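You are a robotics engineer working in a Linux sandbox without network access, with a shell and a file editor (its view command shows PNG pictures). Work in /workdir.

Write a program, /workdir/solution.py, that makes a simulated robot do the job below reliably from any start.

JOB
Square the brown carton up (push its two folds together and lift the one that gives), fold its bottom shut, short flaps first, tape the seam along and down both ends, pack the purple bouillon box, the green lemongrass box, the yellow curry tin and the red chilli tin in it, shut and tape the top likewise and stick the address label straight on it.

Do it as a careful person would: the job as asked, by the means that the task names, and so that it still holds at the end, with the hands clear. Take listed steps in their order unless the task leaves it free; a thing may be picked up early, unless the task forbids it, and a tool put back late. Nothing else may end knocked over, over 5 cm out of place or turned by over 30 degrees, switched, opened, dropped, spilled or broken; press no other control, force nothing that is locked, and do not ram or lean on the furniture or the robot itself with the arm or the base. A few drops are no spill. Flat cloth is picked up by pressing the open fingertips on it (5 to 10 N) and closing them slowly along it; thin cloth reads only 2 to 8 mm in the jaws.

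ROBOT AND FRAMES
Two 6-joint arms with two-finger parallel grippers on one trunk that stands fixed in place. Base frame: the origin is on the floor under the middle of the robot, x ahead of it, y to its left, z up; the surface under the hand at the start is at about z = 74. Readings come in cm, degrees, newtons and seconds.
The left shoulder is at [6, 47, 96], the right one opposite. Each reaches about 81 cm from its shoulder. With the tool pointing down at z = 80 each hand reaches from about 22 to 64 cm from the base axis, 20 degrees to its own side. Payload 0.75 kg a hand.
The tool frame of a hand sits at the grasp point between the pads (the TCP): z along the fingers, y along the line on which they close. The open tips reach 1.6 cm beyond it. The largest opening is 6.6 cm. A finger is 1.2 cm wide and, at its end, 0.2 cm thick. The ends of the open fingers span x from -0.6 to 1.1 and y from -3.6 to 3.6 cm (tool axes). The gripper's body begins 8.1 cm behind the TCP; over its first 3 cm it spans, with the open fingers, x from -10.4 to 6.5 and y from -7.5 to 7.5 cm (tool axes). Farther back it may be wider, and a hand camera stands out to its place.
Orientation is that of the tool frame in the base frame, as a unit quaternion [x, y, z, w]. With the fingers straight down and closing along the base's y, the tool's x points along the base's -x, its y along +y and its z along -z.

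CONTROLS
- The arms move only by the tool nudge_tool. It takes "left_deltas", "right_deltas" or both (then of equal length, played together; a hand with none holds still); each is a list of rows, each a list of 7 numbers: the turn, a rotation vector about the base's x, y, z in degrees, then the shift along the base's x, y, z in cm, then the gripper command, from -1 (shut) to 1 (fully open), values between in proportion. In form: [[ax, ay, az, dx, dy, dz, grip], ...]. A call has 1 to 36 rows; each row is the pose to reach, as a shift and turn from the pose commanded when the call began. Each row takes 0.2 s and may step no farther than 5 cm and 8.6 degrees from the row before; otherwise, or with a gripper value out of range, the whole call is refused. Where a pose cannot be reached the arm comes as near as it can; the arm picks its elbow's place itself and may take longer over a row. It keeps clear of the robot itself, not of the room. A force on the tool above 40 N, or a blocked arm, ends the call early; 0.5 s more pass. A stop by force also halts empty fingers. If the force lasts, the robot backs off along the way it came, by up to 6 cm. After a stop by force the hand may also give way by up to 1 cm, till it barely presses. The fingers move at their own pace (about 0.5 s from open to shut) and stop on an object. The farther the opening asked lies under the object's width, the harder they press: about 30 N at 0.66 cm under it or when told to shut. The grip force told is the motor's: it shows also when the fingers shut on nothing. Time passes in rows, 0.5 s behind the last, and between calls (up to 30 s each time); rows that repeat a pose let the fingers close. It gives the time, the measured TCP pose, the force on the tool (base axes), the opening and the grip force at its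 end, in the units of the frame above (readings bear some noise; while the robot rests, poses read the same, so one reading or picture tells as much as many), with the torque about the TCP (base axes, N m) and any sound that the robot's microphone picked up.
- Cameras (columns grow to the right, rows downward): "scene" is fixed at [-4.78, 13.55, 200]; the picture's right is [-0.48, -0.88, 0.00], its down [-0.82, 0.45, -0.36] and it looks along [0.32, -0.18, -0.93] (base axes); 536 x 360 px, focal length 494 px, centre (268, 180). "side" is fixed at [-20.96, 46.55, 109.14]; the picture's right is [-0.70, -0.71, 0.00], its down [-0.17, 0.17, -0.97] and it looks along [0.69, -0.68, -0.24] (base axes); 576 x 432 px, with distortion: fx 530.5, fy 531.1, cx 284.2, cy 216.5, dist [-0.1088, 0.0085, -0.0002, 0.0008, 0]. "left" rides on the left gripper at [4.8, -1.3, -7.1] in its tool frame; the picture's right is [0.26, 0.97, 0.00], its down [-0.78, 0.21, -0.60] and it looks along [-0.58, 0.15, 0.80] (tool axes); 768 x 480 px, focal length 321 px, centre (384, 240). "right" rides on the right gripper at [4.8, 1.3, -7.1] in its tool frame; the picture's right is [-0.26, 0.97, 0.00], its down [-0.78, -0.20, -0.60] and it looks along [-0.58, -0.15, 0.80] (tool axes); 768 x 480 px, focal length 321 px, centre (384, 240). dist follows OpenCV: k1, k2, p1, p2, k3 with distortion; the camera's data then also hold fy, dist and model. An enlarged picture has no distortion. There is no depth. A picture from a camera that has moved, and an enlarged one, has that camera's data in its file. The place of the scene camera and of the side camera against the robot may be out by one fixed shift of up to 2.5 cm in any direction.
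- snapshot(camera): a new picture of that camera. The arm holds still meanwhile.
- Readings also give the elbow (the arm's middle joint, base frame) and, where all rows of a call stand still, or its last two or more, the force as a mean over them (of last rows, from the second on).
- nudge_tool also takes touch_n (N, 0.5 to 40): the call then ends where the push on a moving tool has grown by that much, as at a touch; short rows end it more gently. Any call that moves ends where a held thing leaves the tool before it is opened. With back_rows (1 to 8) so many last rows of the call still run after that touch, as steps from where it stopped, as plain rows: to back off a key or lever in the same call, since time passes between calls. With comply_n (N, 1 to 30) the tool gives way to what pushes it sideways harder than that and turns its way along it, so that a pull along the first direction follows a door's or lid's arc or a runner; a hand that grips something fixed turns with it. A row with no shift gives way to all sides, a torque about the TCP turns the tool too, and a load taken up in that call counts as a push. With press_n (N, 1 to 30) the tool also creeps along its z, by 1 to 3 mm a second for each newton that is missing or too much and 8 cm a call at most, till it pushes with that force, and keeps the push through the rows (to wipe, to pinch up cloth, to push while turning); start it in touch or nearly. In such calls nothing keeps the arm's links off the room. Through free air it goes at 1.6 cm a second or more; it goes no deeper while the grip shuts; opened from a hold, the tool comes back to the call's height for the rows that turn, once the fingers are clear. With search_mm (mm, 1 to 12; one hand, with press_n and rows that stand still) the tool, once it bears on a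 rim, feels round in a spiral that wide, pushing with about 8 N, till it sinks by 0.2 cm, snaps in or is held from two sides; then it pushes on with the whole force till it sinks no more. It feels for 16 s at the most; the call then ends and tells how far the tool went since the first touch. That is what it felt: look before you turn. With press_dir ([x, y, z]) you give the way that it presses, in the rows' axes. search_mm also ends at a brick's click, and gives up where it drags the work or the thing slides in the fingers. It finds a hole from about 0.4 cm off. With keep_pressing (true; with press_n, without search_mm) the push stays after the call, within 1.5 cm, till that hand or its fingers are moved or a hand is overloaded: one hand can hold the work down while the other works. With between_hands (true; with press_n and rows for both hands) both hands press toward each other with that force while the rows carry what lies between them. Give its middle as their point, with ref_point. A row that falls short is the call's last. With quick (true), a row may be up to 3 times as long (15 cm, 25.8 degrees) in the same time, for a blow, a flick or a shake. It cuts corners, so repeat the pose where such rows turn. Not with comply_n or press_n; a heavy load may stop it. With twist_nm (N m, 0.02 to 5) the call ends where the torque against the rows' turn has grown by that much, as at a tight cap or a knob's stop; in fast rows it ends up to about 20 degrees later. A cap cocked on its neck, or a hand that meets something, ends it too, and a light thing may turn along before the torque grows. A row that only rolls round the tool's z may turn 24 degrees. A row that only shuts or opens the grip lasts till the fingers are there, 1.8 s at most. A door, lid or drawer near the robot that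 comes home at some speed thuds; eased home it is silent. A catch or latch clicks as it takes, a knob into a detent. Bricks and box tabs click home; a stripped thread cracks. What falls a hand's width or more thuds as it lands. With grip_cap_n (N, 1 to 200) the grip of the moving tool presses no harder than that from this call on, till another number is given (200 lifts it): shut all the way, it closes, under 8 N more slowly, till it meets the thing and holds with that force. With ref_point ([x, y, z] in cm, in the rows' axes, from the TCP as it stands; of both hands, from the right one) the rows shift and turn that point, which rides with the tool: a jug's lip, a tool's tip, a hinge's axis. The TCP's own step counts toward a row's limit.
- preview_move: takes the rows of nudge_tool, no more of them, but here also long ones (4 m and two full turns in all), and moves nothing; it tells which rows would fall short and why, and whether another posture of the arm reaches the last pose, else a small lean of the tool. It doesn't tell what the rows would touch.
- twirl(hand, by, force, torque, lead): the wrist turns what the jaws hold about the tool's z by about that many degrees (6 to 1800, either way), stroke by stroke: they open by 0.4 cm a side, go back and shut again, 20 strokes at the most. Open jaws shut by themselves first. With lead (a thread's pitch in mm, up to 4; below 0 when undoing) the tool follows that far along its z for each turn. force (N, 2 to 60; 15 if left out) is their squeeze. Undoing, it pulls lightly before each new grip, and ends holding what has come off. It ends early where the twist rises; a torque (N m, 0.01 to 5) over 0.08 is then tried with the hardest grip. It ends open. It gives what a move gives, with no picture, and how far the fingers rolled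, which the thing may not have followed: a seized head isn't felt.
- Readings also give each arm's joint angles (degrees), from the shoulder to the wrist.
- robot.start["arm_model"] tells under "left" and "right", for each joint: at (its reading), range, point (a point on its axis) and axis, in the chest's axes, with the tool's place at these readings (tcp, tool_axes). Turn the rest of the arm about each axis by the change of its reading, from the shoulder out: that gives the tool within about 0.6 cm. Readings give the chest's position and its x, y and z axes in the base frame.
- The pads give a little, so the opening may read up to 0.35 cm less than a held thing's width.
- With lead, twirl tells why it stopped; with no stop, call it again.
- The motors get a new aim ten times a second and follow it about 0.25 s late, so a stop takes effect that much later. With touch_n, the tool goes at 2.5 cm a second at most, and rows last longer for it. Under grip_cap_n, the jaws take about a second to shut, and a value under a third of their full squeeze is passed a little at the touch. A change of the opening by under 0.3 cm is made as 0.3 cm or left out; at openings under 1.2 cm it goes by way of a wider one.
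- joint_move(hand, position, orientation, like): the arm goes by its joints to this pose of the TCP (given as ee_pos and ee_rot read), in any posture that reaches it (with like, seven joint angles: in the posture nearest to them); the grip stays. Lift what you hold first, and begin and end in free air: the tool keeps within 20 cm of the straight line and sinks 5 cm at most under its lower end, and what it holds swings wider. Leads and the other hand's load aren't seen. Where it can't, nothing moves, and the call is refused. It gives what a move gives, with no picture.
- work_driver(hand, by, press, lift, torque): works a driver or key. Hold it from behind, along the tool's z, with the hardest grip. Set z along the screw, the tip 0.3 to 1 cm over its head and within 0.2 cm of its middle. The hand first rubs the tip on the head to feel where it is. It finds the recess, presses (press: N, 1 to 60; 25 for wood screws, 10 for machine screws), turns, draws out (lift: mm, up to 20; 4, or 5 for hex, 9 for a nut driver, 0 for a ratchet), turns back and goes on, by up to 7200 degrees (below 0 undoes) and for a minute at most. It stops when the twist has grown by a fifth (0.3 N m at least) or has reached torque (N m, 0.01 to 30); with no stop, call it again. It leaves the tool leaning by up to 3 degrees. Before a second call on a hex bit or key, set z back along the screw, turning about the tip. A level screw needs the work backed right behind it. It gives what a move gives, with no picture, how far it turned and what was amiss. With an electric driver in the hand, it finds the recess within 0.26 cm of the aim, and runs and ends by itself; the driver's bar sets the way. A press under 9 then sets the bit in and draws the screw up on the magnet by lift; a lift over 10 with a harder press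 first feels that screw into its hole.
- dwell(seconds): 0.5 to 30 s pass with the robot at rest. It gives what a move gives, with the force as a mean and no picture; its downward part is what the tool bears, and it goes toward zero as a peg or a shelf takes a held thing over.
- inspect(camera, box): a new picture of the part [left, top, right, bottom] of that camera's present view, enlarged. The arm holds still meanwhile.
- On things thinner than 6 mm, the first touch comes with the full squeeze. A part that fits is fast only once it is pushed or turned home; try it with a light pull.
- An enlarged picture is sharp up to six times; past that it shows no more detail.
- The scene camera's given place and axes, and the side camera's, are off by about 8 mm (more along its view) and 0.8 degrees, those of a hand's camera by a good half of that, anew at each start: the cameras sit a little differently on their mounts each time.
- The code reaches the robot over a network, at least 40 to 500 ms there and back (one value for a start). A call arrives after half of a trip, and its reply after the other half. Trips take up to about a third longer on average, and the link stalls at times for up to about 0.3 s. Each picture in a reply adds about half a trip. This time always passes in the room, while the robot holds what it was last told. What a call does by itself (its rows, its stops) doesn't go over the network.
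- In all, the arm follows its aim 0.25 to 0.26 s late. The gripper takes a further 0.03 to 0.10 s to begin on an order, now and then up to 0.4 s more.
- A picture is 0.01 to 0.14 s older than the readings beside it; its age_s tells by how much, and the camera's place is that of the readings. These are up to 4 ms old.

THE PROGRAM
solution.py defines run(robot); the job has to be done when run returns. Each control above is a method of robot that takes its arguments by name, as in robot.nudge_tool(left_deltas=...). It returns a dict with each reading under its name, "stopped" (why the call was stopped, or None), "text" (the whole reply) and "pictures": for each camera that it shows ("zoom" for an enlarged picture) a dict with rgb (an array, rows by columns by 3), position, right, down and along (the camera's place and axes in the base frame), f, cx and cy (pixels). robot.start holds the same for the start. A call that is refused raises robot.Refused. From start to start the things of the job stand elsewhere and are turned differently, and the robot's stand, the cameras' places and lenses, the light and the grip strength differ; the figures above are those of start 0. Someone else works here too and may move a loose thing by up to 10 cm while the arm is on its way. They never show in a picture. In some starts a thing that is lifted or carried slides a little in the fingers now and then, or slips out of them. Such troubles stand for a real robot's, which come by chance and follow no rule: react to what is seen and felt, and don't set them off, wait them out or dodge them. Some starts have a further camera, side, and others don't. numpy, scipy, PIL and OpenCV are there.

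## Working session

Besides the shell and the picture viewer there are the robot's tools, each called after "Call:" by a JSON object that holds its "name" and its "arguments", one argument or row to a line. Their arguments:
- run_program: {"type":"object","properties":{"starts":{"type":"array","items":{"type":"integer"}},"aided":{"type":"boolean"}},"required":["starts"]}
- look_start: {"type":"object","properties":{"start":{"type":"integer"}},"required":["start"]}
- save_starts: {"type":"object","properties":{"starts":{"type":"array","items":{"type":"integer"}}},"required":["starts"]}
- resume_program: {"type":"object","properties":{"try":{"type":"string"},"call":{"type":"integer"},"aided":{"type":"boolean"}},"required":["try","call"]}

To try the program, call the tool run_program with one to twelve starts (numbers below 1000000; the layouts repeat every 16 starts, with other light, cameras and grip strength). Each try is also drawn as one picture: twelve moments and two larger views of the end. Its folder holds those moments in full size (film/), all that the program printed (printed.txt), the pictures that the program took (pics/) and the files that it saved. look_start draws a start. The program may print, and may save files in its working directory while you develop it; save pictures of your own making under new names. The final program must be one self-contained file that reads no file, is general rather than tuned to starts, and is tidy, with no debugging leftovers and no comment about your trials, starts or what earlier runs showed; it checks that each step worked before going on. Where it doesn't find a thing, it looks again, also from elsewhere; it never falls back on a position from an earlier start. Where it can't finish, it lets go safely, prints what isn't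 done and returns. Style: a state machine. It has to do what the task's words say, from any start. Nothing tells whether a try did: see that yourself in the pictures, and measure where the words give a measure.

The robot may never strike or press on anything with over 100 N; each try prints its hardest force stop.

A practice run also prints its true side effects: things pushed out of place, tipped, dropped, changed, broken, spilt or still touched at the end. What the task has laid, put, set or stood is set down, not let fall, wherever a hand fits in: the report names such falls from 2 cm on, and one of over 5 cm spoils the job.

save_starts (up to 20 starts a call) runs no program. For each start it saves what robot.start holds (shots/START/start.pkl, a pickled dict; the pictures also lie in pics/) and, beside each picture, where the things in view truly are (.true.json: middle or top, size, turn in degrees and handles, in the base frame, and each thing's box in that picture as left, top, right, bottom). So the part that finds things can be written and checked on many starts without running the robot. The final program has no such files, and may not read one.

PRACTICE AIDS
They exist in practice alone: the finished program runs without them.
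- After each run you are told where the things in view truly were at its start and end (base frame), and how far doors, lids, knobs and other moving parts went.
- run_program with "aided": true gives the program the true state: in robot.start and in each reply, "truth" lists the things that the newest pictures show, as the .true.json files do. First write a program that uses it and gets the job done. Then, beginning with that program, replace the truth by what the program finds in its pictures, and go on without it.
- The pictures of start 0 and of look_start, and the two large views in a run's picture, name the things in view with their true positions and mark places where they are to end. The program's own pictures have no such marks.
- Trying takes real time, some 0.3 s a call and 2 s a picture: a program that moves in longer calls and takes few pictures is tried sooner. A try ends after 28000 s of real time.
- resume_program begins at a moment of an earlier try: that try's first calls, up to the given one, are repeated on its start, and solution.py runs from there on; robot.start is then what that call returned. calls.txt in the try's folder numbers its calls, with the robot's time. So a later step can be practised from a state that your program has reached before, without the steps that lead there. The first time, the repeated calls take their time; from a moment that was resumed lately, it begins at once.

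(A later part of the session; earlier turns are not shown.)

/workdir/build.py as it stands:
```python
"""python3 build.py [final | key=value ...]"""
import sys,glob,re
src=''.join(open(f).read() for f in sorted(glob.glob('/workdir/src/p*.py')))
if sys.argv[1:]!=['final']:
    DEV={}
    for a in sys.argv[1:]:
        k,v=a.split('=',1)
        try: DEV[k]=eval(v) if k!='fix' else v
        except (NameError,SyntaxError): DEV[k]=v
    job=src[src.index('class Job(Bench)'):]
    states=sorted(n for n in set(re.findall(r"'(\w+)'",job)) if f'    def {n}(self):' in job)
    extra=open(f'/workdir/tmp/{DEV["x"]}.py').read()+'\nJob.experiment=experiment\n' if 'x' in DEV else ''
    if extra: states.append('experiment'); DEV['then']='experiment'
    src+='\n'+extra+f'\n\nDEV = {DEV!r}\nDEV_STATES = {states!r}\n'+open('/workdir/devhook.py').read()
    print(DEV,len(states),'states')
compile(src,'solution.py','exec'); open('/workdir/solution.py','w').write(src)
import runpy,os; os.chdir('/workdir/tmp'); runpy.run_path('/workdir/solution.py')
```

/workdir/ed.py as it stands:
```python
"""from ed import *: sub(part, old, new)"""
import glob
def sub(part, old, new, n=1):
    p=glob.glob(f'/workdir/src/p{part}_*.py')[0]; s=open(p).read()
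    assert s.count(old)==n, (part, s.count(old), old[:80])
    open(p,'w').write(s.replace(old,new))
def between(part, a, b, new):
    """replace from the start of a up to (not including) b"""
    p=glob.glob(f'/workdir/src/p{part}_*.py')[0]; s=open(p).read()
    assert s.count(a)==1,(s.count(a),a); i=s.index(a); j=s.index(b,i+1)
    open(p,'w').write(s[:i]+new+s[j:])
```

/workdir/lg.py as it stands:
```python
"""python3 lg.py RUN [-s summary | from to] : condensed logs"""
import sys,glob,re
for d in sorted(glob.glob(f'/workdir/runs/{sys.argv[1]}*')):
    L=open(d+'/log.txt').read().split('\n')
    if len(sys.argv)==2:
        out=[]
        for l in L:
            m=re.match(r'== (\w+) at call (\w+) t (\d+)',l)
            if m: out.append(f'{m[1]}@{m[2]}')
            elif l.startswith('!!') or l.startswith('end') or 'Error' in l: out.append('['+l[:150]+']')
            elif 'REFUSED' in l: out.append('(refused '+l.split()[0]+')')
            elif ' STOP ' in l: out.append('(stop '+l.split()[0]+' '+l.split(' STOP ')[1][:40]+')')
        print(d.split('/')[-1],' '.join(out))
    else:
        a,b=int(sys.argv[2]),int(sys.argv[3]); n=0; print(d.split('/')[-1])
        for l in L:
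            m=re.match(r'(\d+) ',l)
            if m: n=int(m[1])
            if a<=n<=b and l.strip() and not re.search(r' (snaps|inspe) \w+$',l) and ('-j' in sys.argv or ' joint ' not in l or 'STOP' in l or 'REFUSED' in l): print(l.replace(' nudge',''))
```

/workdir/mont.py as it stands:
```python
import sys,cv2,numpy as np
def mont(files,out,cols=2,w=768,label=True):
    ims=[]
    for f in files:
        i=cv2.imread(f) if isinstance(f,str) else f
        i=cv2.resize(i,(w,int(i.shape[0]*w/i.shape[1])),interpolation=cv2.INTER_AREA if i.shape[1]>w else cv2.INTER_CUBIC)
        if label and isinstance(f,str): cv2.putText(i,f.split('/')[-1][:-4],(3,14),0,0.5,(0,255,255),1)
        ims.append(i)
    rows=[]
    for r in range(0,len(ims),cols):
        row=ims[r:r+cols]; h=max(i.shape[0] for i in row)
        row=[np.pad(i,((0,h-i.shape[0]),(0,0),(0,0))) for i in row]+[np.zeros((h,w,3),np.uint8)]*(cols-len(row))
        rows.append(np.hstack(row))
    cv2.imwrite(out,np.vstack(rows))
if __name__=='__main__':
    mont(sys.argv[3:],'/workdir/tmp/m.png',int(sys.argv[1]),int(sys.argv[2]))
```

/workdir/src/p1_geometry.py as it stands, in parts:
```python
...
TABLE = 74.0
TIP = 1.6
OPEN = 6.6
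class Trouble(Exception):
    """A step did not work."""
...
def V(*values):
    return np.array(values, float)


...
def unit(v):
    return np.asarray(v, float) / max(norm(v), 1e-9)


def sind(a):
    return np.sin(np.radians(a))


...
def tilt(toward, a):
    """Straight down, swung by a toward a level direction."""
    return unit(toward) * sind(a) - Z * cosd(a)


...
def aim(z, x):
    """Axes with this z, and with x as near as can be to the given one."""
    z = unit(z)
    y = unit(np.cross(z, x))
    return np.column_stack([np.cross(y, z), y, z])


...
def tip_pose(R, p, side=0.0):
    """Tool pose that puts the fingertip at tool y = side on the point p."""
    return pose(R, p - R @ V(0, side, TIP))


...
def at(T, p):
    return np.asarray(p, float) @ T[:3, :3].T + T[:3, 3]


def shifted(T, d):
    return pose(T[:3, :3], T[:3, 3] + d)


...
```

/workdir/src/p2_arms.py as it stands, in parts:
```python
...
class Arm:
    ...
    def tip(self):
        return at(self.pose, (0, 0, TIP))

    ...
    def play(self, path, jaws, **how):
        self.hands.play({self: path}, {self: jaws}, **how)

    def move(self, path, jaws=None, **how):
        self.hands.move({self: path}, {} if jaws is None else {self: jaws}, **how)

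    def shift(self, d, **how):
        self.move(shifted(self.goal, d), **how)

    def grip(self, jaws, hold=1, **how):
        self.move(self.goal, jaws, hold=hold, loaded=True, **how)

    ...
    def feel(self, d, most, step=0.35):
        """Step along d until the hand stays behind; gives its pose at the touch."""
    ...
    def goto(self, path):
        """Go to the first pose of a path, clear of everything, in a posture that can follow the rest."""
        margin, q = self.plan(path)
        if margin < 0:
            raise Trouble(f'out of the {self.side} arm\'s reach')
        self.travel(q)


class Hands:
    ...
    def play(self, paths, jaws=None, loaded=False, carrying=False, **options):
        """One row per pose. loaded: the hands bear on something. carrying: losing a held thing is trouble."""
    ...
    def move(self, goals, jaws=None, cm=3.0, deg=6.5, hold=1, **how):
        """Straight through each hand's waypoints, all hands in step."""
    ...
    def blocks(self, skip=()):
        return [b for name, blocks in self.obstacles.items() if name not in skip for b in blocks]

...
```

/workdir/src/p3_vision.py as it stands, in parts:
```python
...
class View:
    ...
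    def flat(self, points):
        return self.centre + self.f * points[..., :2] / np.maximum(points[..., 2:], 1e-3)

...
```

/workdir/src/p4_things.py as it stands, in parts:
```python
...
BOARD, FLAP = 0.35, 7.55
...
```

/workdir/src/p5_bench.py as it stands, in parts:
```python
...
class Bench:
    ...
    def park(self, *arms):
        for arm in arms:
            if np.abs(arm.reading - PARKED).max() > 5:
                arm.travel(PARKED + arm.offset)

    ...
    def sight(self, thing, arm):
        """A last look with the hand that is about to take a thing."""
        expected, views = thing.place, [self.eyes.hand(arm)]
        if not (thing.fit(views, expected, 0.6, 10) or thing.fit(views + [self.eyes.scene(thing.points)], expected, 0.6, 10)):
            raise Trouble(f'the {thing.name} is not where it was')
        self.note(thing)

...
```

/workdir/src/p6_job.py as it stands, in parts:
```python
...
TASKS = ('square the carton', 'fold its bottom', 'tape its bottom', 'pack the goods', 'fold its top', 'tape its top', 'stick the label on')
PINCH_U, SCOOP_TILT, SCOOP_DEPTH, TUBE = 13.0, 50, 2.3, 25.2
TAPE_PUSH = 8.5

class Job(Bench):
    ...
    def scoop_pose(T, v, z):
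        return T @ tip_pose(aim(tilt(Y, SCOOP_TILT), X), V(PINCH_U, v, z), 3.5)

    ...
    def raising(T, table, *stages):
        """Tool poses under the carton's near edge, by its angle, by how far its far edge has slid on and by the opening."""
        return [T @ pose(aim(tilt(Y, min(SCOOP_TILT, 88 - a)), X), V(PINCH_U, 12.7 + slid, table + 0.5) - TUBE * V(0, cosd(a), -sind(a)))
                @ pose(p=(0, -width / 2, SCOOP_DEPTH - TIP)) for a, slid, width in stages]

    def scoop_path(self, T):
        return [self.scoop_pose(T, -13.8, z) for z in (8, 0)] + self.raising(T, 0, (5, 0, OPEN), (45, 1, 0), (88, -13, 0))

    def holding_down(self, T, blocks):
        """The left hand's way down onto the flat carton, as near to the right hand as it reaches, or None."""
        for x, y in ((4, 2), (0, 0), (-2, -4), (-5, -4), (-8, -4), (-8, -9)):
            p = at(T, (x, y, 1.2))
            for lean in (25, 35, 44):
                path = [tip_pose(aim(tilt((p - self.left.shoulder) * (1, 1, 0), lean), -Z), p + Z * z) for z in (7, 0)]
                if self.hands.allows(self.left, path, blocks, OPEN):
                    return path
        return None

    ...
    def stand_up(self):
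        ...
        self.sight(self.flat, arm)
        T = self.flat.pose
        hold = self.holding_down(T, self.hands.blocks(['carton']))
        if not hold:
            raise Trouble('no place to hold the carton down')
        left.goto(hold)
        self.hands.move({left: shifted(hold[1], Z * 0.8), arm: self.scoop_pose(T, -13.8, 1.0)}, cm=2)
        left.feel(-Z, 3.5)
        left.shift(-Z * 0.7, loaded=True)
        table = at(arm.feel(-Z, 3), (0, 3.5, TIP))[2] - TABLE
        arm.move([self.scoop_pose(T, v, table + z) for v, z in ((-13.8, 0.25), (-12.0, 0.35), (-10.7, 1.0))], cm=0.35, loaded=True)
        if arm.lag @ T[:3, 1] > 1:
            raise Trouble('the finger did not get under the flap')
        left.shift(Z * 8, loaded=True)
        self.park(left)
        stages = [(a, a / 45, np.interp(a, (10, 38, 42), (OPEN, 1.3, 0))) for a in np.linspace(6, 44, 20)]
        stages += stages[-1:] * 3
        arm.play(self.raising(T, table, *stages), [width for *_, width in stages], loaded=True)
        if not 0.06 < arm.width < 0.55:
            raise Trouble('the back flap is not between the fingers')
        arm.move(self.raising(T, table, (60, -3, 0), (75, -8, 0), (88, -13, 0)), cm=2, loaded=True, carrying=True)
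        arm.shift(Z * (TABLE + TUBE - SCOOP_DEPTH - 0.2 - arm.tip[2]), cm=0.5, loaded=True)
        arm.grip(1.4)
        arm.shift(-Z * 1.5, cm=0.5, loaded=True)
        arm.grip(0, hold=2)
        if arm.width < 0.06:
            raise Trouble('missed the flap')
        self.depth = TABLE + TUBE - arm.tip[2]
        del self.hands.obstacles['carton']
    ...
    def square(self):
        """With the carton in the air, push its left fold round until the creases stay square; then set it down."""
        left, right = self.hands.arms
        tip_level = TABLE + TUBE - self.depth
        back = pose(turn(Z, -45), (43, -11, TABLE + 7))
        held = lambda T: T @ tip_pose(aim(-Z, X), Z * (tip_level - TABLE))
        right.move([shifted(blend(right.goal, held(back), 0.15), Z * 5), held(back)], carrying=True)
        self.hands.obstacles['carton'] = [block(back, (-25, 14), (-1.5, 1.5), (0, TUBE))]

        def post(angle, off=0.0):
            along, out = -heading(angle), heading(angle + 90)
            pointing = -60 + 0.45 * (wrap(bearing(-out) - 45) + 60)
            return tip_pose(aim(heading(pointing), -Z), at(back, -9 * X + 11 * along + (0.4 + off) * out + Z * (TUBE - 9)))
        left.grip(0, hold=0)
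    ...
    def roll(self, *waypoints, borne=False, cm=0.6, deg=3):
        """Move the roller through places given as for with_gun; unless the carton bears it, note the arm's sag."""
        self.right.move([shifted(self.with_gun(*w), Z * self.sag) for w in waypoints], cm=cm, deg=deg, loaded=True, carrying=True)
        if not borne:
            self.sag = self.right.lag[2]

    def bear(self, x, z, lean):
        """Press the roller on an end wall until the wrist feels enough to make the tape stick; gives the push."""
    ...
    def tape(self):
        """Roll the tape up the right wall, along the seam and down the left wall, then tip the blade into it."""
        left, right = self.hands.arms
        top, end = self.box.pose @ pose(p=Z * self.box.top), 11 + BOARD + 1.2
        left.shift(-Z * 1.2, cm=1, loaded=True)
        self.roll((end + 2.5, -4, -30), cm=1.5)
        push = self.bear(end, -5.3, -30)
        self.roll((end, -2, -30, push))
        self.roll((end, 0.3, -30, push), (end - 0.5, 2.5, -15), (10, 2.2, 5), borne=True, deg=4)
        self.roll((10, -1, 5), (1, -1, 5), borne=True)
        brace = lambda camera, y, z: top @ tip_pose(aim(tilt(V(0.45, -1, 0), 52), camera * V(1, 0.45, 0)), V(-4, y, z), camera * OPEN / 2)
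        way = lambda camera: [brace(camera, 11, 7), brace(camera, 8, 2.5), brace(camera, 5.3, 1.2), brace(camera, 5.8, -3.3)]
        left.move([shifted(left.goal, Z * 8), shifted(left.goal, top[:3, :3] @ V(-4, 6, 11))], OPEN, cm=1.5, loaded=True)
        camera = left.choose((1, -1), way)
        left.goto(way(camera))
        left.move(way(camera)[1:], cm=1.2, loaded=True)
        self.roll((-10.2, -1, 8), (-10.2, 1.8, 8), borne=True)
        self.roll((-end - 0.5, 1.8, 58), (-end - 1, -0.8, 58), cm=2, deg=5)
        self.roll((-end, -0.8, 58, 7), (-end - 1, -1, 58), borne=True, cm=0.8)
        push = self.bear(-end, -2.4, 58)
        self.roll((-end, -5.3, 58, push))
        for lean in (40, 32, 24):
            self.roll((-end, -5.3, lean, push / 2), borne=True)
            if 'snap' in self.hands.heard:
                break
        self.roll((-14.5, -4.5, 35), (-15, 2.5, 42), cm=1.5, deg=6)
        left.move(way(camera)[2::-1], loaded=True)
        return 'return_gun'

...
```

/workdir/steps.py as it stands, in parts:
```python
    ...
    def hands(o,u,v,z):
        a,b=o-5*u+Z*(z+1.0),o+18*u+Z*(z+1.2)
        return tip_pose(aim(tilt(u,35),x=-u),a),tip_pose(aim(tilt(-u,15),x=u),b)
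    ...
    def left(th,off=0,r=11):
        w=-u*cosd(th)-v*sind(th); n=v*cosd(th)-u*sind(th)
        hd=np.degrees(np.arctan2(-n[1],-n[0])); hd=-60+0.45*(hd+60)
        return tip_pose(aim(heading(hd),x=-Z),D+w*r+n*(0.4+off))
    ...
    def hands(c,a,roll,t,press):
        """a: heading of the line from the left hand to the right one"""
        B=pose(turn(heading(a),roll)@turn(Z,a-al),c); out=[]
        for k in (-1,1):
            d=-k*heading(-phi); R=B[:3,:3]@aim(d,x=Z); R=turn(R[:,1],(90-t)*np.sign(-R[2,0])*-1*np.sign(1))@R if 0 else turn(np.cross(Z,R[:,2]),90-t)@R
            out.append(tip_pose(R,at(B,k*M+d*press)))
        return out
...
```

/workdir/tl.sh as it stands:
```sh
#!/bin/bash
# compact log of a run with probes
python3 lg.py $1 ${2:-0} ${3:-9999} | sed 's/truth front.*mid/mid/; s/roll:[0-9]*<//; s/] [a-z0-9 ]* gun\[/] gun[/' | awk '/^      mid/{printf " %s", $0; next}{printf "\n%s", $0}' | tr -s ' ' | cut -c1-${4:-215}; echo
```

```bash
cd /workdir
python3 - <<'EOF'
from ed import *
sub(6,"PINCH_U, SCOOP_TILT, SCOOP_DEPTH, TUBE = 13.0, 50, 2.3, 25.2\nTAPE_PUSH = 8.5","PINCH_U, SCOOP_TILT, SCOOP_DEPTH, TUBE, BENT = 13.0, 50, 2.3, 25.2, 7\nTAPE_PUSH, TAPE_TAIL = 8.5, 4.7")
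sub(6,"min(SCOOP_TILT, 88 - a)), X)","min(SCOOP_TILT, 92 - BENT - a)), X)")
sub(6,"(45, 1, 0), (88, -13, 0))\n","(45, 1, 0), (90, -13, 0))\n")
sub(6,"((4, 2), (0, 0), (-2, -4), (-5, -4), (-8, -4), (-8, -9))","((3, -2), (1, -3), (-1, -4), (-3, -4))")
between(6,"        left.shift(-Z * 0.7, loaded=True)","        if not 0.06 < arm.width < 0.55:","""        left.shift(-Z * 2.5, cm=1, loaded=True)
        table = at(arm.feel(-Z, 3), (0, 3.5, TIP))[2] - TABLE
        scoop = lambda *steps: [self.scoop_pose(T, v, table + z) for v, z in steps]
        arm.move(scoop((-13.8, 0.25), (-11.8, 0.3)), cm=0.35, loaded=True)
        arm.move(scoop((-11.5, 1.8), (-11.0, 3.6)), cm=0.4, hold=10, loaded=True)
        arm.move(scoop((-11.3, 1.0), (-10.4, 0.7)), cm=0.7, loaded=True)
        if arm.lag @ T[:3, 1] > 0.9:
            raise Trouble('the finger did not get under the flap')
        left.shift(Z * 10, cm=2, loaded=True)
        self.park(left)
        stages = [(a, a / 45, np.interp(a, (10, 33, 37), (OPEN, 1.3, 0))) for a in np.linspace(6, 39, 18)]
        stages += stages[-1:] * 3
        arm.play(self.raising(T, table, *stages), [width for *_, width in stages], loaded=True)
""")
sub(6,"(75, -8, 0), (88, -13, 0)), cm=2","(75, -8, 0), (90, -13, 0)), cm=2")
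sub(6,"held = lambda T: T @ tip_pose(aim(-Z, X), Z * (tip_level - TABLE))","held = lambda T: T @ tip_pose(aim(tilt(-Y, BENT), X), V(0, (FLAP - self.depth) * sind(BENT), tip_level - TABLE))")
sub(6,"push = self.bear(end, -5.3, -30)","push = self.bear(end, -TAPE_TAIL, -30)")
sub(6,"self.roll((-end, -5.3, 58, push))","self.roll((-end, -TAPE_TAIL, 58, push))")
sub(6,"self.roll((-end, -5.3, lean, push / 2), borne=True)","self.roll((-end, -TAPE_TAIL, lean, push / 2), borne=True)")
EOF
sed -n '/def stand_up/,/return .square/p' src/p6_job.py | sed -n 12,26p; grep -n "== stand_up" runs/078_start*/log.txt | head; python3 build.py troubles=0 src=078_start24 call=62 state=stand_up stop=short_flaps "probe=('stand_up',)"
```

```text
        self.hands.move({left: shifted(hold[1], Z * 0.8), arm: self.scoop_pose(T, -13.8, 1.0)}, cm=2)
        left.feel(-Z, 3.5)
        left.shift(-Z * 2.5, cm=1, loaded=True)
        table = at(arm.feel(-Z, 3), (0, 3.5, TIP))[2] - TABLE
        scoop = lambda *steps: [self.scoop_pose(T, v, table + z) for v, z in steps]
        arm.move(scoop((-13.8, 0.25), (-11.8, 0.3)), cm=0.35, loaded=True)
        arm.move(scoop((-11.5, 1.8), (-11.0, 3.6)), cm=0.4, hold=10, loaded=True)
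        arm.move(scoop((-11.3, 1.0), (-10.4, 0.7)), cm=0.7, loaded=True)
        if arm.lag @ T[:3, 1] > 0.9:
            raise Trouble('the finger did not get under the flap')
        left.shift(Z * 10, cm=2, loaded=True)
        self.park(left)
        stages = [(a, a / 45, np.interp(a, (10, 33, 37), (OPEN, 1.3, 0))) for a in np.linspace(6, 39, 18)]
        stages += stages[-1:] * 3
        arm.play(self.raising(T, table, *stages), [width for *_, width in stages], loaded=True)
runs/078_start16/log.txt:210:== stand_up at call 136 t 177 cpu 8
runs/078_start16/log.txt:254:== stand_up at call 169 t 222 cpu 8
runs/078_start17/log.txt:204:== stand_up at call 131 t 145 cpu 11
runs/078_start21/log.txt:208:== stand_up at call 135 t 159 cpu 10
runs/078_start24/log.txt:116:== stand_up at call 62 t 93 cpu 5
runs/078_start24/log.txt:159:== stand_up at call 102 t 140 cpu 5
{'troubles': 0, 'src': '078_start24', 'call': 62, 'state': 'stand_up', 'stop': 'short_flaps', 'probe': ('stand_up',)} 18 states
```

Call:
{"name": "resume_program", "arguments": {
  "try": "078_start24",
  "call": 62,
  "aided": true
}}

```text
start 24: the program ran to its end; ended at 154 s after 49 calls; force stops 0; side effects: none; picture: runs/091_start24/film.png
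truly, at the start (base frame, cm): brown carton middle [43.1, -2.4, 74.2], turned -76.0 degrees; purple bouillon box middle [36.5, 14.4, 75.6], turned 177.0 degrees; brown carton inside top [38.8, -3.4, 81.8], turned -76.0 degrees; green lemongrass box middle [39.8, 23.9, 75.7], turned 159.0 degrees; yellow curry tin middle [52.4, 16.5, 75.9], turned -108.0 degrees; red chilli tin middle [52.5, 27.1, 75.8], turned 156.0 degrees; address label middle [62.8, 21.5, 81.5], turned -105.0 degrees; brown carton left bottom flap middle [34.1, -1.0, 74.8], turned to 0.0 degrees (shut 90.0, open 0.0); brown carton front bottom flap middle [34.5, -4.5, 74.2], turned to 0.0 degrees (shut 90.0, open 0.0); brown carton back bottom flap middle [38.0, -19.0, 75.1], turned to 0.0 degrees (shut 90.0, open 0.0); brown carton left wall middle [42.3, 1.0, 74.8], turned to 2.0 degrees (shut 90.0, open 0.0); brown carton back wall middle [46.6, -17.0, 75.1], turned to 178.0 degrees (shut 90.0, open 0.0); brown carton right bottom flap middle [39.2, -22.4, 74.4], turned to -0.0 degrees (shut 90.0, open 0.0); brown carton right wall middle [47.5, -20.4, 74.4], turned to 2.0 degrees (shut 90.0, open 0.0); brown carton left top flap middle [50.6, 3.0, 74.8], turned to 0.0 degrees (shut 90.0, open 0.0); brown carton front top flap middle [51.8, -0.3, 74.2], turned to 0.0 degrees (shut 90.0, open 0.0)
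truly, at the end (base frame, cm): purple bouillon box middle [36.5, 14.4, 75.6], turned 177.0 degrees; brown carton inside top [40.5, -5.0, 81.8], turned -57.0 degrees; green lemongrass box middle [39.8, 23.9, 75.7], turned 159.0 degrees; yellow curry tin middle [52.4, 16.5, 75.9], turned -108.0 degrees; red chilli tin middle [52.5, 27.1, 75.8], turned 156.0 degrees; address label middle [62.8, 21.5, 81.5], turned -105.0 degrees; brown carton back bottom flap middle [45.1, -20.0, 75.4], turned to -4.3 degrees (shut 90.0, open 0.0); brown carton back wall middle [52.5, -15.1, 75.1], turned to 178.0 degrees (shut 90.0, open 0.0); brown carton right bottom flap middle [47.3, -22.7, 74.4], turned to -0.0 degrees (shut 90.0, open 0.0); brown carton right wall middle [54.4, -18.0, 74.4], turned to 2.0 degrees (shut 90.0, open 0.0); brown carton front bottom flap middle [36.8, -7.4, 74.2], turned to 0.0 degrees (shut 90.0, open 0.0); brown carton back top flap middle [59.9, -10.2, 75.1], turned to -0.8 degrees (shut 90.0, open 0.0); brown carton left bottom flap middle [35.2, -4.3, 74.8], turned to 0.4 degrees (shut 90.0, open 0.0); brown carton left wall middle [42.3, 0.4, 74.8], turned to 2.0 degrees (shut 90.0, open 0.0); red tape gun middle [49.8, -35.0, 76.9], turned 2.0 degrees; brown carton left top flap middle [49.4, 5.0, 74.9], turned to -0.6 degrees (shut 90.0, open 0.0)
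truly, parts that move: brown carton left bottom flap turns from 90 (shut) to 0 (open) degrees: 0 at the start, 0 to 0.4 on the way, 0.4 at the end; brown carton front bottom flap turns from 90 (shut) to 0 (open) degrees: 0 at the start, 0 to 0 on the way, 0 at the end; brown carton back bottom flap turns from 90 (shut) to 0 (open) degrees: 0 at the start, -17.9 to 0 on the way, -4.3 at the end; brown carton left wall turns from 90 (shut) to 0 (open) degrees: 2 at the start, 2 to 2.7 on the way, 2 at the end; brown carton back wall turns from 90 (shut) to 0 (open) degrees: 178 at the start, 177.3 to 178 on the way, 178 at the end; brown carton right bottom flap turns from 90 (shut) to 0 (open) degrees: -0 at the start, -0 to -0 on the way, -0 at the end; brown carton right wall turns from 90 (shut) to 0 (open) degrees: 2 at the start, 2 to 2.7 on the way, 2 at the end; brown carton left top flap turns from 90 (shut) to 0 (open) degrees: 0 at the start, -0.6 to 0 on the way, -0.6 at the end
stand_up missed the flap
```

```bash
cd /workdir && ./tl.sh 091_start24 62 120 250; ls runs/091_start24 | grep jpg | tr '\n' ' '
```

```text
091_start24
63 94s stand_up:1378 L1 tip[32.8 69.6 104.7] lag[-0 -0 -0] a0 F[2 2 3] w6.60 R1 tip[33.2 -69.7 104.9] lag[0 0 0] a0 F[1 -2 2] w6.60
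 truth front[43.1 -2.4 74.2] yaw -76.0 tilt 0 
 fit 066_001 card share 1.00 n 201 x[43.3 -2.1 -76.1] sd 0.06 mid[44.9 -9.7 74.7] b0 f0 l0 r-0 sq2
69 104s stand_up:1386 L5 tip[41.8 -5.2 75.8] lag[0.2 -0.2 0.2] a1 F[0 -0 3] w6.60 R5 tip[35.1 -17.7 77.4] lag[0.1 0.2 0.3] a1 F[-1 -3 4] w6.60 mid[44.9 -9.7 74.7] b0 f0 l0 r-0 sq2
71 105s stand_up:1387 L2 tip[41.8 -5.2 75.3] lag[0.3 -0.2 0.4] a1 F[-7 10 7] w6.60 mid[45. -9.7 74.7] b0 f0 l0 r-0 sq2
73 107s stand_up:1387 L2 tip[41.9 -5.3 75.2] lag[0.1 -0.1 0.1] a1 F[-7 10 10] w6.60 mid[45. -9.8 74.7] b0 f0 l0 r-0 sq2
75 108s stand_up:1387 L2 tip[42 -5.4 75.2] lag[0.1 -0 -0.3] a0 F[-7 10 13] w6.60 mid[45.1 -9.9 74.7] b0 f0 l0 r-0 sq2
77 110s stand_up:1388 L4 tip[42.7 -6.5 75.2] lag[-0.6 1 -2.8] a3 F[-10 14 27] w6.60 mid[ 45.9 -10.9 74.7] b0 f0 l0 r-0 sq2
79 112s stand_up:1389 R2 tip[35.2 -17.4 77.2] lag[-0.1 -0 0.1] a1 F[-2 -3 3] w6.60 mid[ 45.9 -10.9 74.7] b0 f0 l0 r-0 sq2
81 114s stand_up:1389 R2 tip[35.3 -17.3 76.9] lag[-0.1 -0.1 0.1] a0 F[-2 -2 4] w6.60 mid[ 45.9 -11.1 74.7] b0 f-0 l0 r-0 sq2
83 115s stand_up:1389 R2 tip[35.3 -17.3 76.7] lag[-0.1 -0.1 -0.1] a0 F[-4 -5 8] w6.54 mid[ 45.9 -11.1 74.7] b0 f-0 l0 r-0 sq2
85 117s stand_up:1389 R2 tip[35.3 -17.3 76.7] lag[-0.1 -0.1 -0.4] a1 F[-12 -13 23] w6.48 mid[ 45.9 -11.1 74.7] b0 f-0 l0 r-0 sq2
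87 120s stand_up:1391 R9 tip[37.2 -17 77 ] lag[-0 0.1 -0 ] a0 F[-3 -3 3] w6.60 mid[ 46. -11.1 74.7] b0 f-0 l0 r-0 sq2
89 125s stand_up:1392 R19 tip[37.6 -16.9 79.5] lag[0.3 0.1 0.7] a1 F[-2 -1 -10] w6.60 mid[ 46. -11.1 74.7] b-18 f-0 l0 r-0 sq2
91 128s stand_up:1393 R7 tip[38.2 -16.5 77.3] lag[0.3 -0.1 0 ] a0 F[-3 -4 3] w6.60 mid[ 46. -11.1 74.7] b-6 f-0 l0 r-0 sq2
93 130s stand_up:1396 L6 tip[41.8 -4.9 80.6] lag[0.2 -0.5 1.9] a2 F[0 -0 -5] w6.60 mid[45.4 -9.6 74.7] b-6 f0 l0 r-0 sq2
97 140s stand_up:1400 R21 tip[42.1 -15.8 88.8] lag[0 0.1 -0 ] a1 F[1 2 -3] w0.24 mid[48.8 -8.6 81.4] b-10 f0 l0 r-0 sq2
99 143s stand_up:1403 R11 tip[46.1 -14.7 97.1] lag[-0.2 -0.1 0.3] a1 F[-8 -7 -2] w0.39 mid[47. -9.4 85.9] b-17 f0 l0 r-0 sq3
101 145s stand_up:1404 R2 tip[46 -14.8 97 ] lag[-0 -0 -0] a1 F[9 7 8] w0.39 mid[46.8 -9.4 85.8] b-18 f0 l0 r-0 sq2
103 148s stand_up:1405 R2 tip[45.9 -14.8 97.1] lag[-0 -0 -0.1] a1 F[-4 -3 -2] w1.41 | heard: thud mid[48.4 -8.8 74.7] b-4 f0 l0 r-0 sq2
105 150s stand_up:1406 R4 tip[45.9 -14.8 95.5] lag[-0 0 -0] a0 F[5 4 2] w1.41 mid[48.4 -8.8 74.7] b-4 f0 l0 r-0 sq2
107 152s stand_up:1407 R3 tip[45.9 -14.9 95.3] lag[0 0.1 0.2] a0 F[7 6 2] w0.00 mid[48.4 -8.8 74.7] b-4 f0 l0 r-0 sq2
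 stand_up:1409
!! stand_up missed the flap
stopped
end t 152 cpu 1

f063_probe.jpg f066_001_0.jpg f069_probe.jpg f071_probe.jpg f073_probe.jpg f075_probe.jpg f077_probe.jpg f079_probe.jpg f081_probe.jpg f083_probe.jpg f085_probe.jpg f087_probe.jpg f089_probe.jpg f091_probe.jpg f093_probe.jpg f097_probe.jpg f099_probe.jpg f101_probe.jpg f103_probe.jpg f105_probe.jpg f107_probe.jpg f109_trouble_scene.jpg f110_trouble_left.jpg f111_trouble_right.jpg 
```

```bash
cd /workdir && python3 mont.py 3 520 runs/091_start24/f0{75,89,93,97,99}_probe.jpg runs/091_start24/f103_probe.jpg; python3 lg.py 091_start24 90 104 | grep truth | cut -c1-120
```

```text
      truth front[44.1 -3.9 74.2] yaw -75.0 tilt 0 mid[ 46.  -11.1  74.7] b-18 f-0 l0 r-0 sq2
      truth front[44.2 -3.9 74.2] yaw -75.0 tilt 0 mid[ 46.  -11.1  74.7] b-6 f-0 l0 r-0 sq2
      truth front[43.2 -2.4 74.2] yaw -73.0 tilt 0 mid[45.4 -9.6 74.7] b-6 f0 l0 r-0 sq2
      truth front[46.3 -1.5 81.3] yaw -72.0 tilt 33 mid[48.8 -8.6 81.4] b-10 f0 l0 r-0 sq2
      truth front[44.5 -2.3 86. ] yaw -75.0 tilt 66 mid[47.  -9.4 85.9] b-17 f0 l0 r-0 sq3
      truth front[44.4 -2.3 85.9] yaw -75.0 tilt 66 mid[46.8 -9.4 85.8] b-18 f0 l0 r-0 sq2
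      truth front[44.2 -2.6 74.2] yaw -57.0 tilt 0 mid[48.4 -8.8 74.7] b-4 f0 l0 r-0 sq2
```

View /workdir/tmp/m.png

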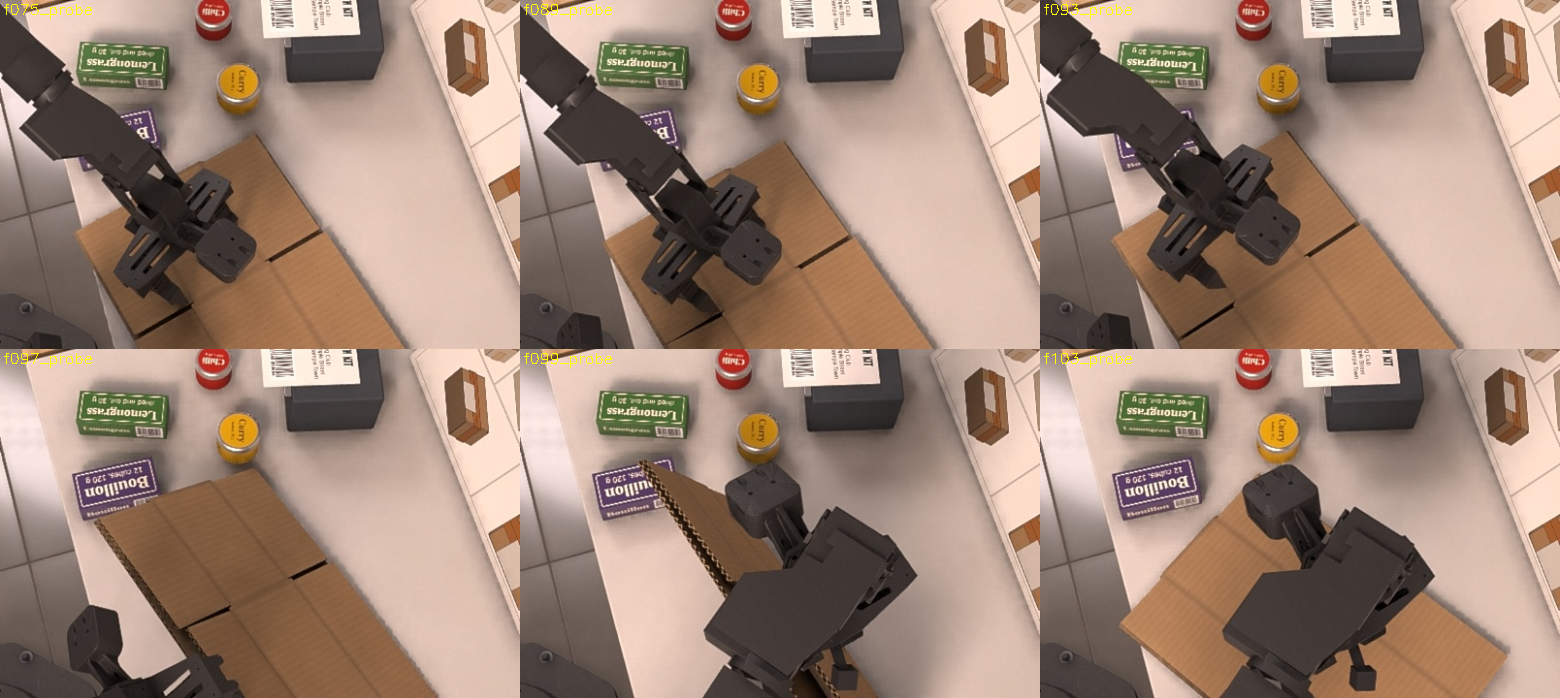

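```bash
cd /workdir && python3 - <<'EOF'
from ed import *
between(6,"        T = self.flat.pose\n        hold = self.holding_down","        stages = [(a, a / 45","""        hold = self.holding_down(self.flat.pose, self.hands.blocks(['carton']))
        if not hold:
            raise Trouble('no place to hold the carton down')
        left.goto(hold)
        left.move(shifted(hold[1], Z * 0.8), cm=2)
        left.feel(-Z, 3.5)
        press = -Z * 2.3 + unit((left.shoulder - left.tip) * (1, 1, 0)) * 1.3
        left.shift(press, cm=0.8, loaded=True)
        self.sight(self.flat, arm)
        T = self.flat.pose
        arm.move(self.scoop_pose(T, -13.8, 0.8), cm=2)
        table = at(arm.feel(-Z, 3), (0, 3.5, TIP))[2] - TABLE
        scoop = lambda *steps: [self.scoop_pose(T, v, table + z) for v, z in steps]
        arm.move(scoop((-13.8, 0.25), (-11.8, 0.3)), cm=0.35, loaded=True)
        arm.move(scoop((-11.5, 1.8), (-10.7, 4.5)), cm=0.4, hold=10, loaded=True)
        arm.move(scoop((-11.3, 1.0), (-10.3, 0.7)), cm=0.7, loaded=True)
        if arm.lag @ T[:3, 1] > 0.9:
            raise Trouble('the finger did not get under the flap')
        left.move([shifted(left.goal, -1.3 * press), shifted(left.goal, Z * 10 - press)], cm=1.5, loaded=True)
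        self.park(left)
""")
between(6,"        arm.move(self.raising(T, table, (60, -3, 0)","        arm.grip(0, hold=2)","""        rise = self.raising(T, table, (55, -2, 0), (70, -7, 0), (90, -13, 0))
        arm.move([shifted(R, Z * z) for R, z in zip(rise, (1, 2.5, 2.5))], cm=2, loaded=True, carrying=True)
        arm.shift(Z * (TABLE + TUBE - 1.5 - arm.tip[2]), cm=0.7, loaded=True)
        arm.grip(1.4)
        arm.shift(-Z * 2.3, cm=0.6, loaded=True)
""")
EOF
python3 build.py troubles=0 src=078_start24 call=62 state=stand_up stop=short_flaps "probe=('stand_up','square')"
```

```text
{'troubles': 0, 'src': '078_start24', 'call': 62, 'state': 'stand_up', 'stop': 'short_flaps', 'probe': ('stand_up', 'square')} 18 states
```

Call:
{"name": "resume_program", "arguments": {
  "try": "078_start24",
  "call": 62,
  "aided": true
}}

```text
start 24: the program ran to its end; ended at 212 s after 79 calls; force stops 0; side effects: none; picture: runs/092_start24/film.png
truly, at the start (base frame, cm): brown carton middle [43.1, -2.4, 74.2], turned -76.0 degrees; purple bouillon box middle [36.5, 14.4, 75.6], turned 177.0 degrees; brown carton inside top [38.8, -3.4, 81.8], turned -76.0 degrees; green lemongrass box middle [39.8, 23.9, 75.7], turned 159.0 degrees; yellow curry tin middle [52.4, 16.5, 75.9], turned -108.0 degrees; red chilli tin middle [52.5, 27.1, 75.8], turned 156.0 degrees; address label middle [62.8, 21.5, 81.5], turned -105.0 degrees; brown carton left bottom flap middle [34.1, -1.0, 74.8], turned to 0.0 degrees (shut 90.0, open 0.0); brown carton front bottom flap middle [34.5, -4.5, 74.2], turned to 0.0 degrees (shut 90.0, open 0.0); brown carton back bottom flap middle [38.0, -19.0, 75.1], turned to 0.0 degrees (shut 90.0, open 0.0);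 brown carton left wall middle [42.3, 1.0, 74.8], turned to 2.0 degrees (shut 90.0, open 0.0); brown carton back wall middle [46.6, -17.0, 75.1], turned to 178.0 degrees (shut 90.0, open 0.0); brown carton right bottom flap middle [39.2, -22.4, 74.4], turned to -0.0 degrees (shut 90.0, open 0.0); brown carton right wall middle [47.5, -20.4, 74.4], turned to 2.0 degrees (shut 90.0, open 0.0); brown carton left top flap middle [50.6, 3.0, 74.8], turned to 0.0 degrees (shut 90.0, open 0.0); brown carton front top flap middle [51.8, -0.3, 74.2], turned to 0.0 degrees (shut 90.0, open 0.0)
truly, at the end (base frame, cm): brown carton middle [34.2, -20.3, 86.6], turned -46.0 degrees; purple bouillon box middle [36.5, 14.4, 75.6], turned 177.0 degrees; brown carton inside top [39.7, -15.0, 91.1], turned -46.0 degrees; green lemongrass box middle [39.8, 23.9, 75.7], turned 159.0 degrees; yellow curry tin middle [52.4, 16.5, 75.9], turned -108.0 degrees; red chilli tin middle [52.5, 27.1, 75.8], turned 156.0 degrees; address label middle [62.8, 21.5, 81.5], turned -105.0 degrees; green dip pot middle [36.2, 67.2, 75.8], turned -90.0 degrees; yellow dip pot middle [36.2, 58.5, 75.8], turned -90.0 degrees; broth cup lid middle [43.4, 63.0, 75.4], turned -90.0 degrees; white salt shaker middle [43.4, 54.0, 76.8], turned -90.0 degrees; small sherry glass middle [36.2, 50.5, 76.8], turned -90.0 degrees; black pepper shaker middle [43.4, 46.5, 76.8], turned -90.0 degrees; blue toothpick holder middle [36.2, 43.5, 76.9], turned -90.0 degrees; black support ring middle [60.1, -69.5, 74.5], turned -90.0 degrees; guest tray middle [60.1, 59.7, 75.2], turned -90.0 degrees
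truly, parts that move: brown carton left bottom flap turns from 90 (shut) to 0 (open) degrees: 0 at the start, 0 to 3.1 on the way, 1.5 at the end; brown carton front bottom flap turns from 90 (shut) to 0 (open) degrees: 0 at the start, 0 to 0 on the way, -0 at the end; brown carton back bottom flap turns from 90 (shut) to 0 (open) degrees: 0 at the start, -26.5 to 0 on the way, -7.9 at the end; brown carton left wall turns from 90 (shut) to 0 (open) degrees: 2 at the start, 2 to 135 on the way, 89.9 at the end; brown carton back wall turns from 90 (shut) to 0 (open) degrees: 178 at the start, 45 to 178 on the way, 90.1 at the end; brown carton right bottom flap turns from 90 (shut) to 0 (open) degrees: -0 at the start, -0.1 to 1 on the way, 0.3 at the end; brown carton right wall turns from 90 (shut) to 0 (open) degrees: 2 at the start, 2 to 135 on the way, 89.9 at the end; brown carton left top flap turns from 90 (shut) to 0 (open) degrees: 0 at the start, 0 to 0 on the way, -0 at the end
```

```bash
cd /workdir && ./tl.sh 092_start24 68 160 190
```

```text
092_start24
69 103s stand_up:1385 L4 tip[41.9 -5.1 75.6] lag[0.2 -0.3 0.4] a1 F[-1 4 3] w6.60
71 105s stand_up:1386 L2 tip[41.8 -5.1 75.3] lag[0.2 -0.3 0.4] a1 F[-5 8 4] w6.60
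73 107s stand_up:1386 L2 tip[41.9 -5.2 75.3] lag[0.1 -0.2 0 ] a1 F[-7 10 9] w6.60
75 108s stand_up:1386 L2 tip[42 -5.4 75.2] lag[0 -0 -0.3] a0 F[-7 10 11] w6.60
77 110s stand_up:1388 L5 tip[42.1 -5.5 75.3] lag[-0.8 1 -2.6] a4 F[2 -3 25] w6.60
 fit 079_002 card share 0.99 n 163 x[43.5 -2.5 -75.7] sd 0.08
80 113s stand_up:1391 R5 tip[35.5 -18.1 77.2] lag[0.1 0.1 0.3] a1 F[-1 -2 4] w6.60
82 115s stand_up:1392 R2 tip[35.5 -18 76.9] lag[-0 0 0.2] a1 F[-2 -4 3] w6.60
84 116s stand_up:1392 R2 tip[35.6 -18 76.7] lag[-0 0 0.1] a1 F[-6 -4 10] w6.57
86 118s stand_up:1392 R2 tip[35.5 -17.9 76.7] lag[0 -0 -0.2] a2 F[-15 -11 25] w6.51
88 121s stand_up:1394 R9 tip[37 -17.5 76.7] lag[0.5 0.1 0.2] a1 F[-7 -6 6] w6.60
90 127s stand_up:1395 R22 tip[37.8 -17.2 80.4] lag[0.7 0 0.7] a1 F[-4 -2 -9] w6.60
92 130s stand_up:1396 R9 tip[38.8 -17.1 77.2] lag[0.1 0 0.1] a0 F[-2 -3 4] w6.60
94 133s stand_up:1399 L11 tip[41.9 -5 83.5] lag[0.1 -0.4 1.5] a1 F[1 -1 -5] w6.60
98 143s stand_up:1403 R21 tip[42.4 -16.2 88.6] lag[0.1 0 0.2] a0 F[0 2 -6] w0.24
100 146s stand_up:1407 R12 tip[46.3 -15.3 99.6] lag[-0 0 0.3] a1 F[-11 -8 -6] w0.24 mid[ 43.8 -10.1 88.5] b-10 f0 l0 r0 sq4
102 148s stand_up:1408 R4 tip[46.2 -15.2 97.7] lag[0 -0 0.3] a1 F[12 10 6] w0.24 mid[ 43.7 -10.1 86.7] b-10 f0 l0 r0 sq4
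104 152s stand_up:1409 R2 tip[46.1 -15.3 97.8] lag[0.1 0 0.3] a1 F[-8 -6 -2] w1.44 mid[ 43.8 -10. 86.7] b-10 f0 l0 r0 sq4
106 154s stand_up:1410 R5 tip[46.2 -15.2 95 ] lag[0.1 -0 0.7] a1 F[11 8 2] w1.44 mid[ 43.5 -10.2 86.7] b-10 f0 l0 r0 sq4
108 156s stand_up:1411 R3 tip[46.2 -15.2 95.1] lag[0.1 -0 0.7] a1 F[5 5 0] w0.24 mid[ 43.8 -10. 86.7] b-10 f0 l0 r0 sq3
== square at call 108 t 156 cpu 1
110 160s square:1424 R9 tip[42.9 -10.9 101.3] lag[0.4 0.2 0.8] a0 F[-5 -5 -2] w0.24 mid[38. -7.6 93. ] b-10 f0 l0 r0 sq3
112 161s square:1431 L1 tip[33 69.6 104.7] lag[0.2 0.1 0.1] a0 F[1 -0 1] w0.00 mid[38. -7.6 93. ] b-10 f0 l0 r0 sq3
116 168s square:1433 L6 tip[29.6 4.2 96.8] lag[0.2 -0.1 0.4] a1 F[5 -3 -5] w0.00 mid[38.1 -7.5 93. ] b-10 f0 l0 r0 sq3
118 175s square:1436 L28 tip[37.1 -16.6 96.1] lag[2.4 1.2 1 ] a2 F[-7 12 2] w0.00
120 178s square:1437 L8 tip[25.8 -8.1 96.5] lag[-0.1 -0.1 0.7] a1 F[2 -8 -5] w0.00
122 183s square:1436 L18 tip[36.8 -16.7 96.6] lag[2.7 1.4 0.6] a3 F[-7 10 3] w0.00
124 186s square:1437 L8 tip[25.5 -8.3 96.5] lag[0.1 0.1 0.6] a1 F[1 -9 -5] w0.00
126 191s square:1436 L18 tip[36.9 -16.8 96.6] lag[2.5 1.4 0.6] a3 F[-7 12 3] w0.00
128 194s square:1437 L8 tip[25.7 -8.3 96.8] lag[-0 0.1 0.4] a1 F[2 -8 -5] w0.00
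130 195s square:1439 L3 tip[22.6 -4.2 96.8] lag[0.2 0.1 0.4] a1 F[1 -7 -4] w0.00
132 199s square:1441 L11 tip[20 10.1 101.6] lag[-0.2 -0.1 -0.4] a0 F[1 -6 -5] w0.00 R11 tip[44.2 -7.9 95 ] lag[0.2 0.5 0 ] a1 F[2 0 5] w0.24
134 201s square:1442 R2 tip[44.3 -7.9 95.4] lag[0.2 0.5 -0.4] a1 F[-1 1 1] w4.05
136 204s square:1443 R6 tip[44.1 -7.7 102.1] lag[0.1 -0 0.1] a0 F[9 9 4] w4.05
 fit 141_003 card share 0.97 n 236 x[39.7 -14.6 -45.2 89.8 0.7 1.1 -7.9 1.8 1.1 -0.3 -0.3 0. ] sd 0.10
 truth front[34.2 -20.3 86.6] yaw -46.0 tilt 90 
== short_flaps at call 140 t 211 cpu 2
stopped
end t 211 cpu 2
```

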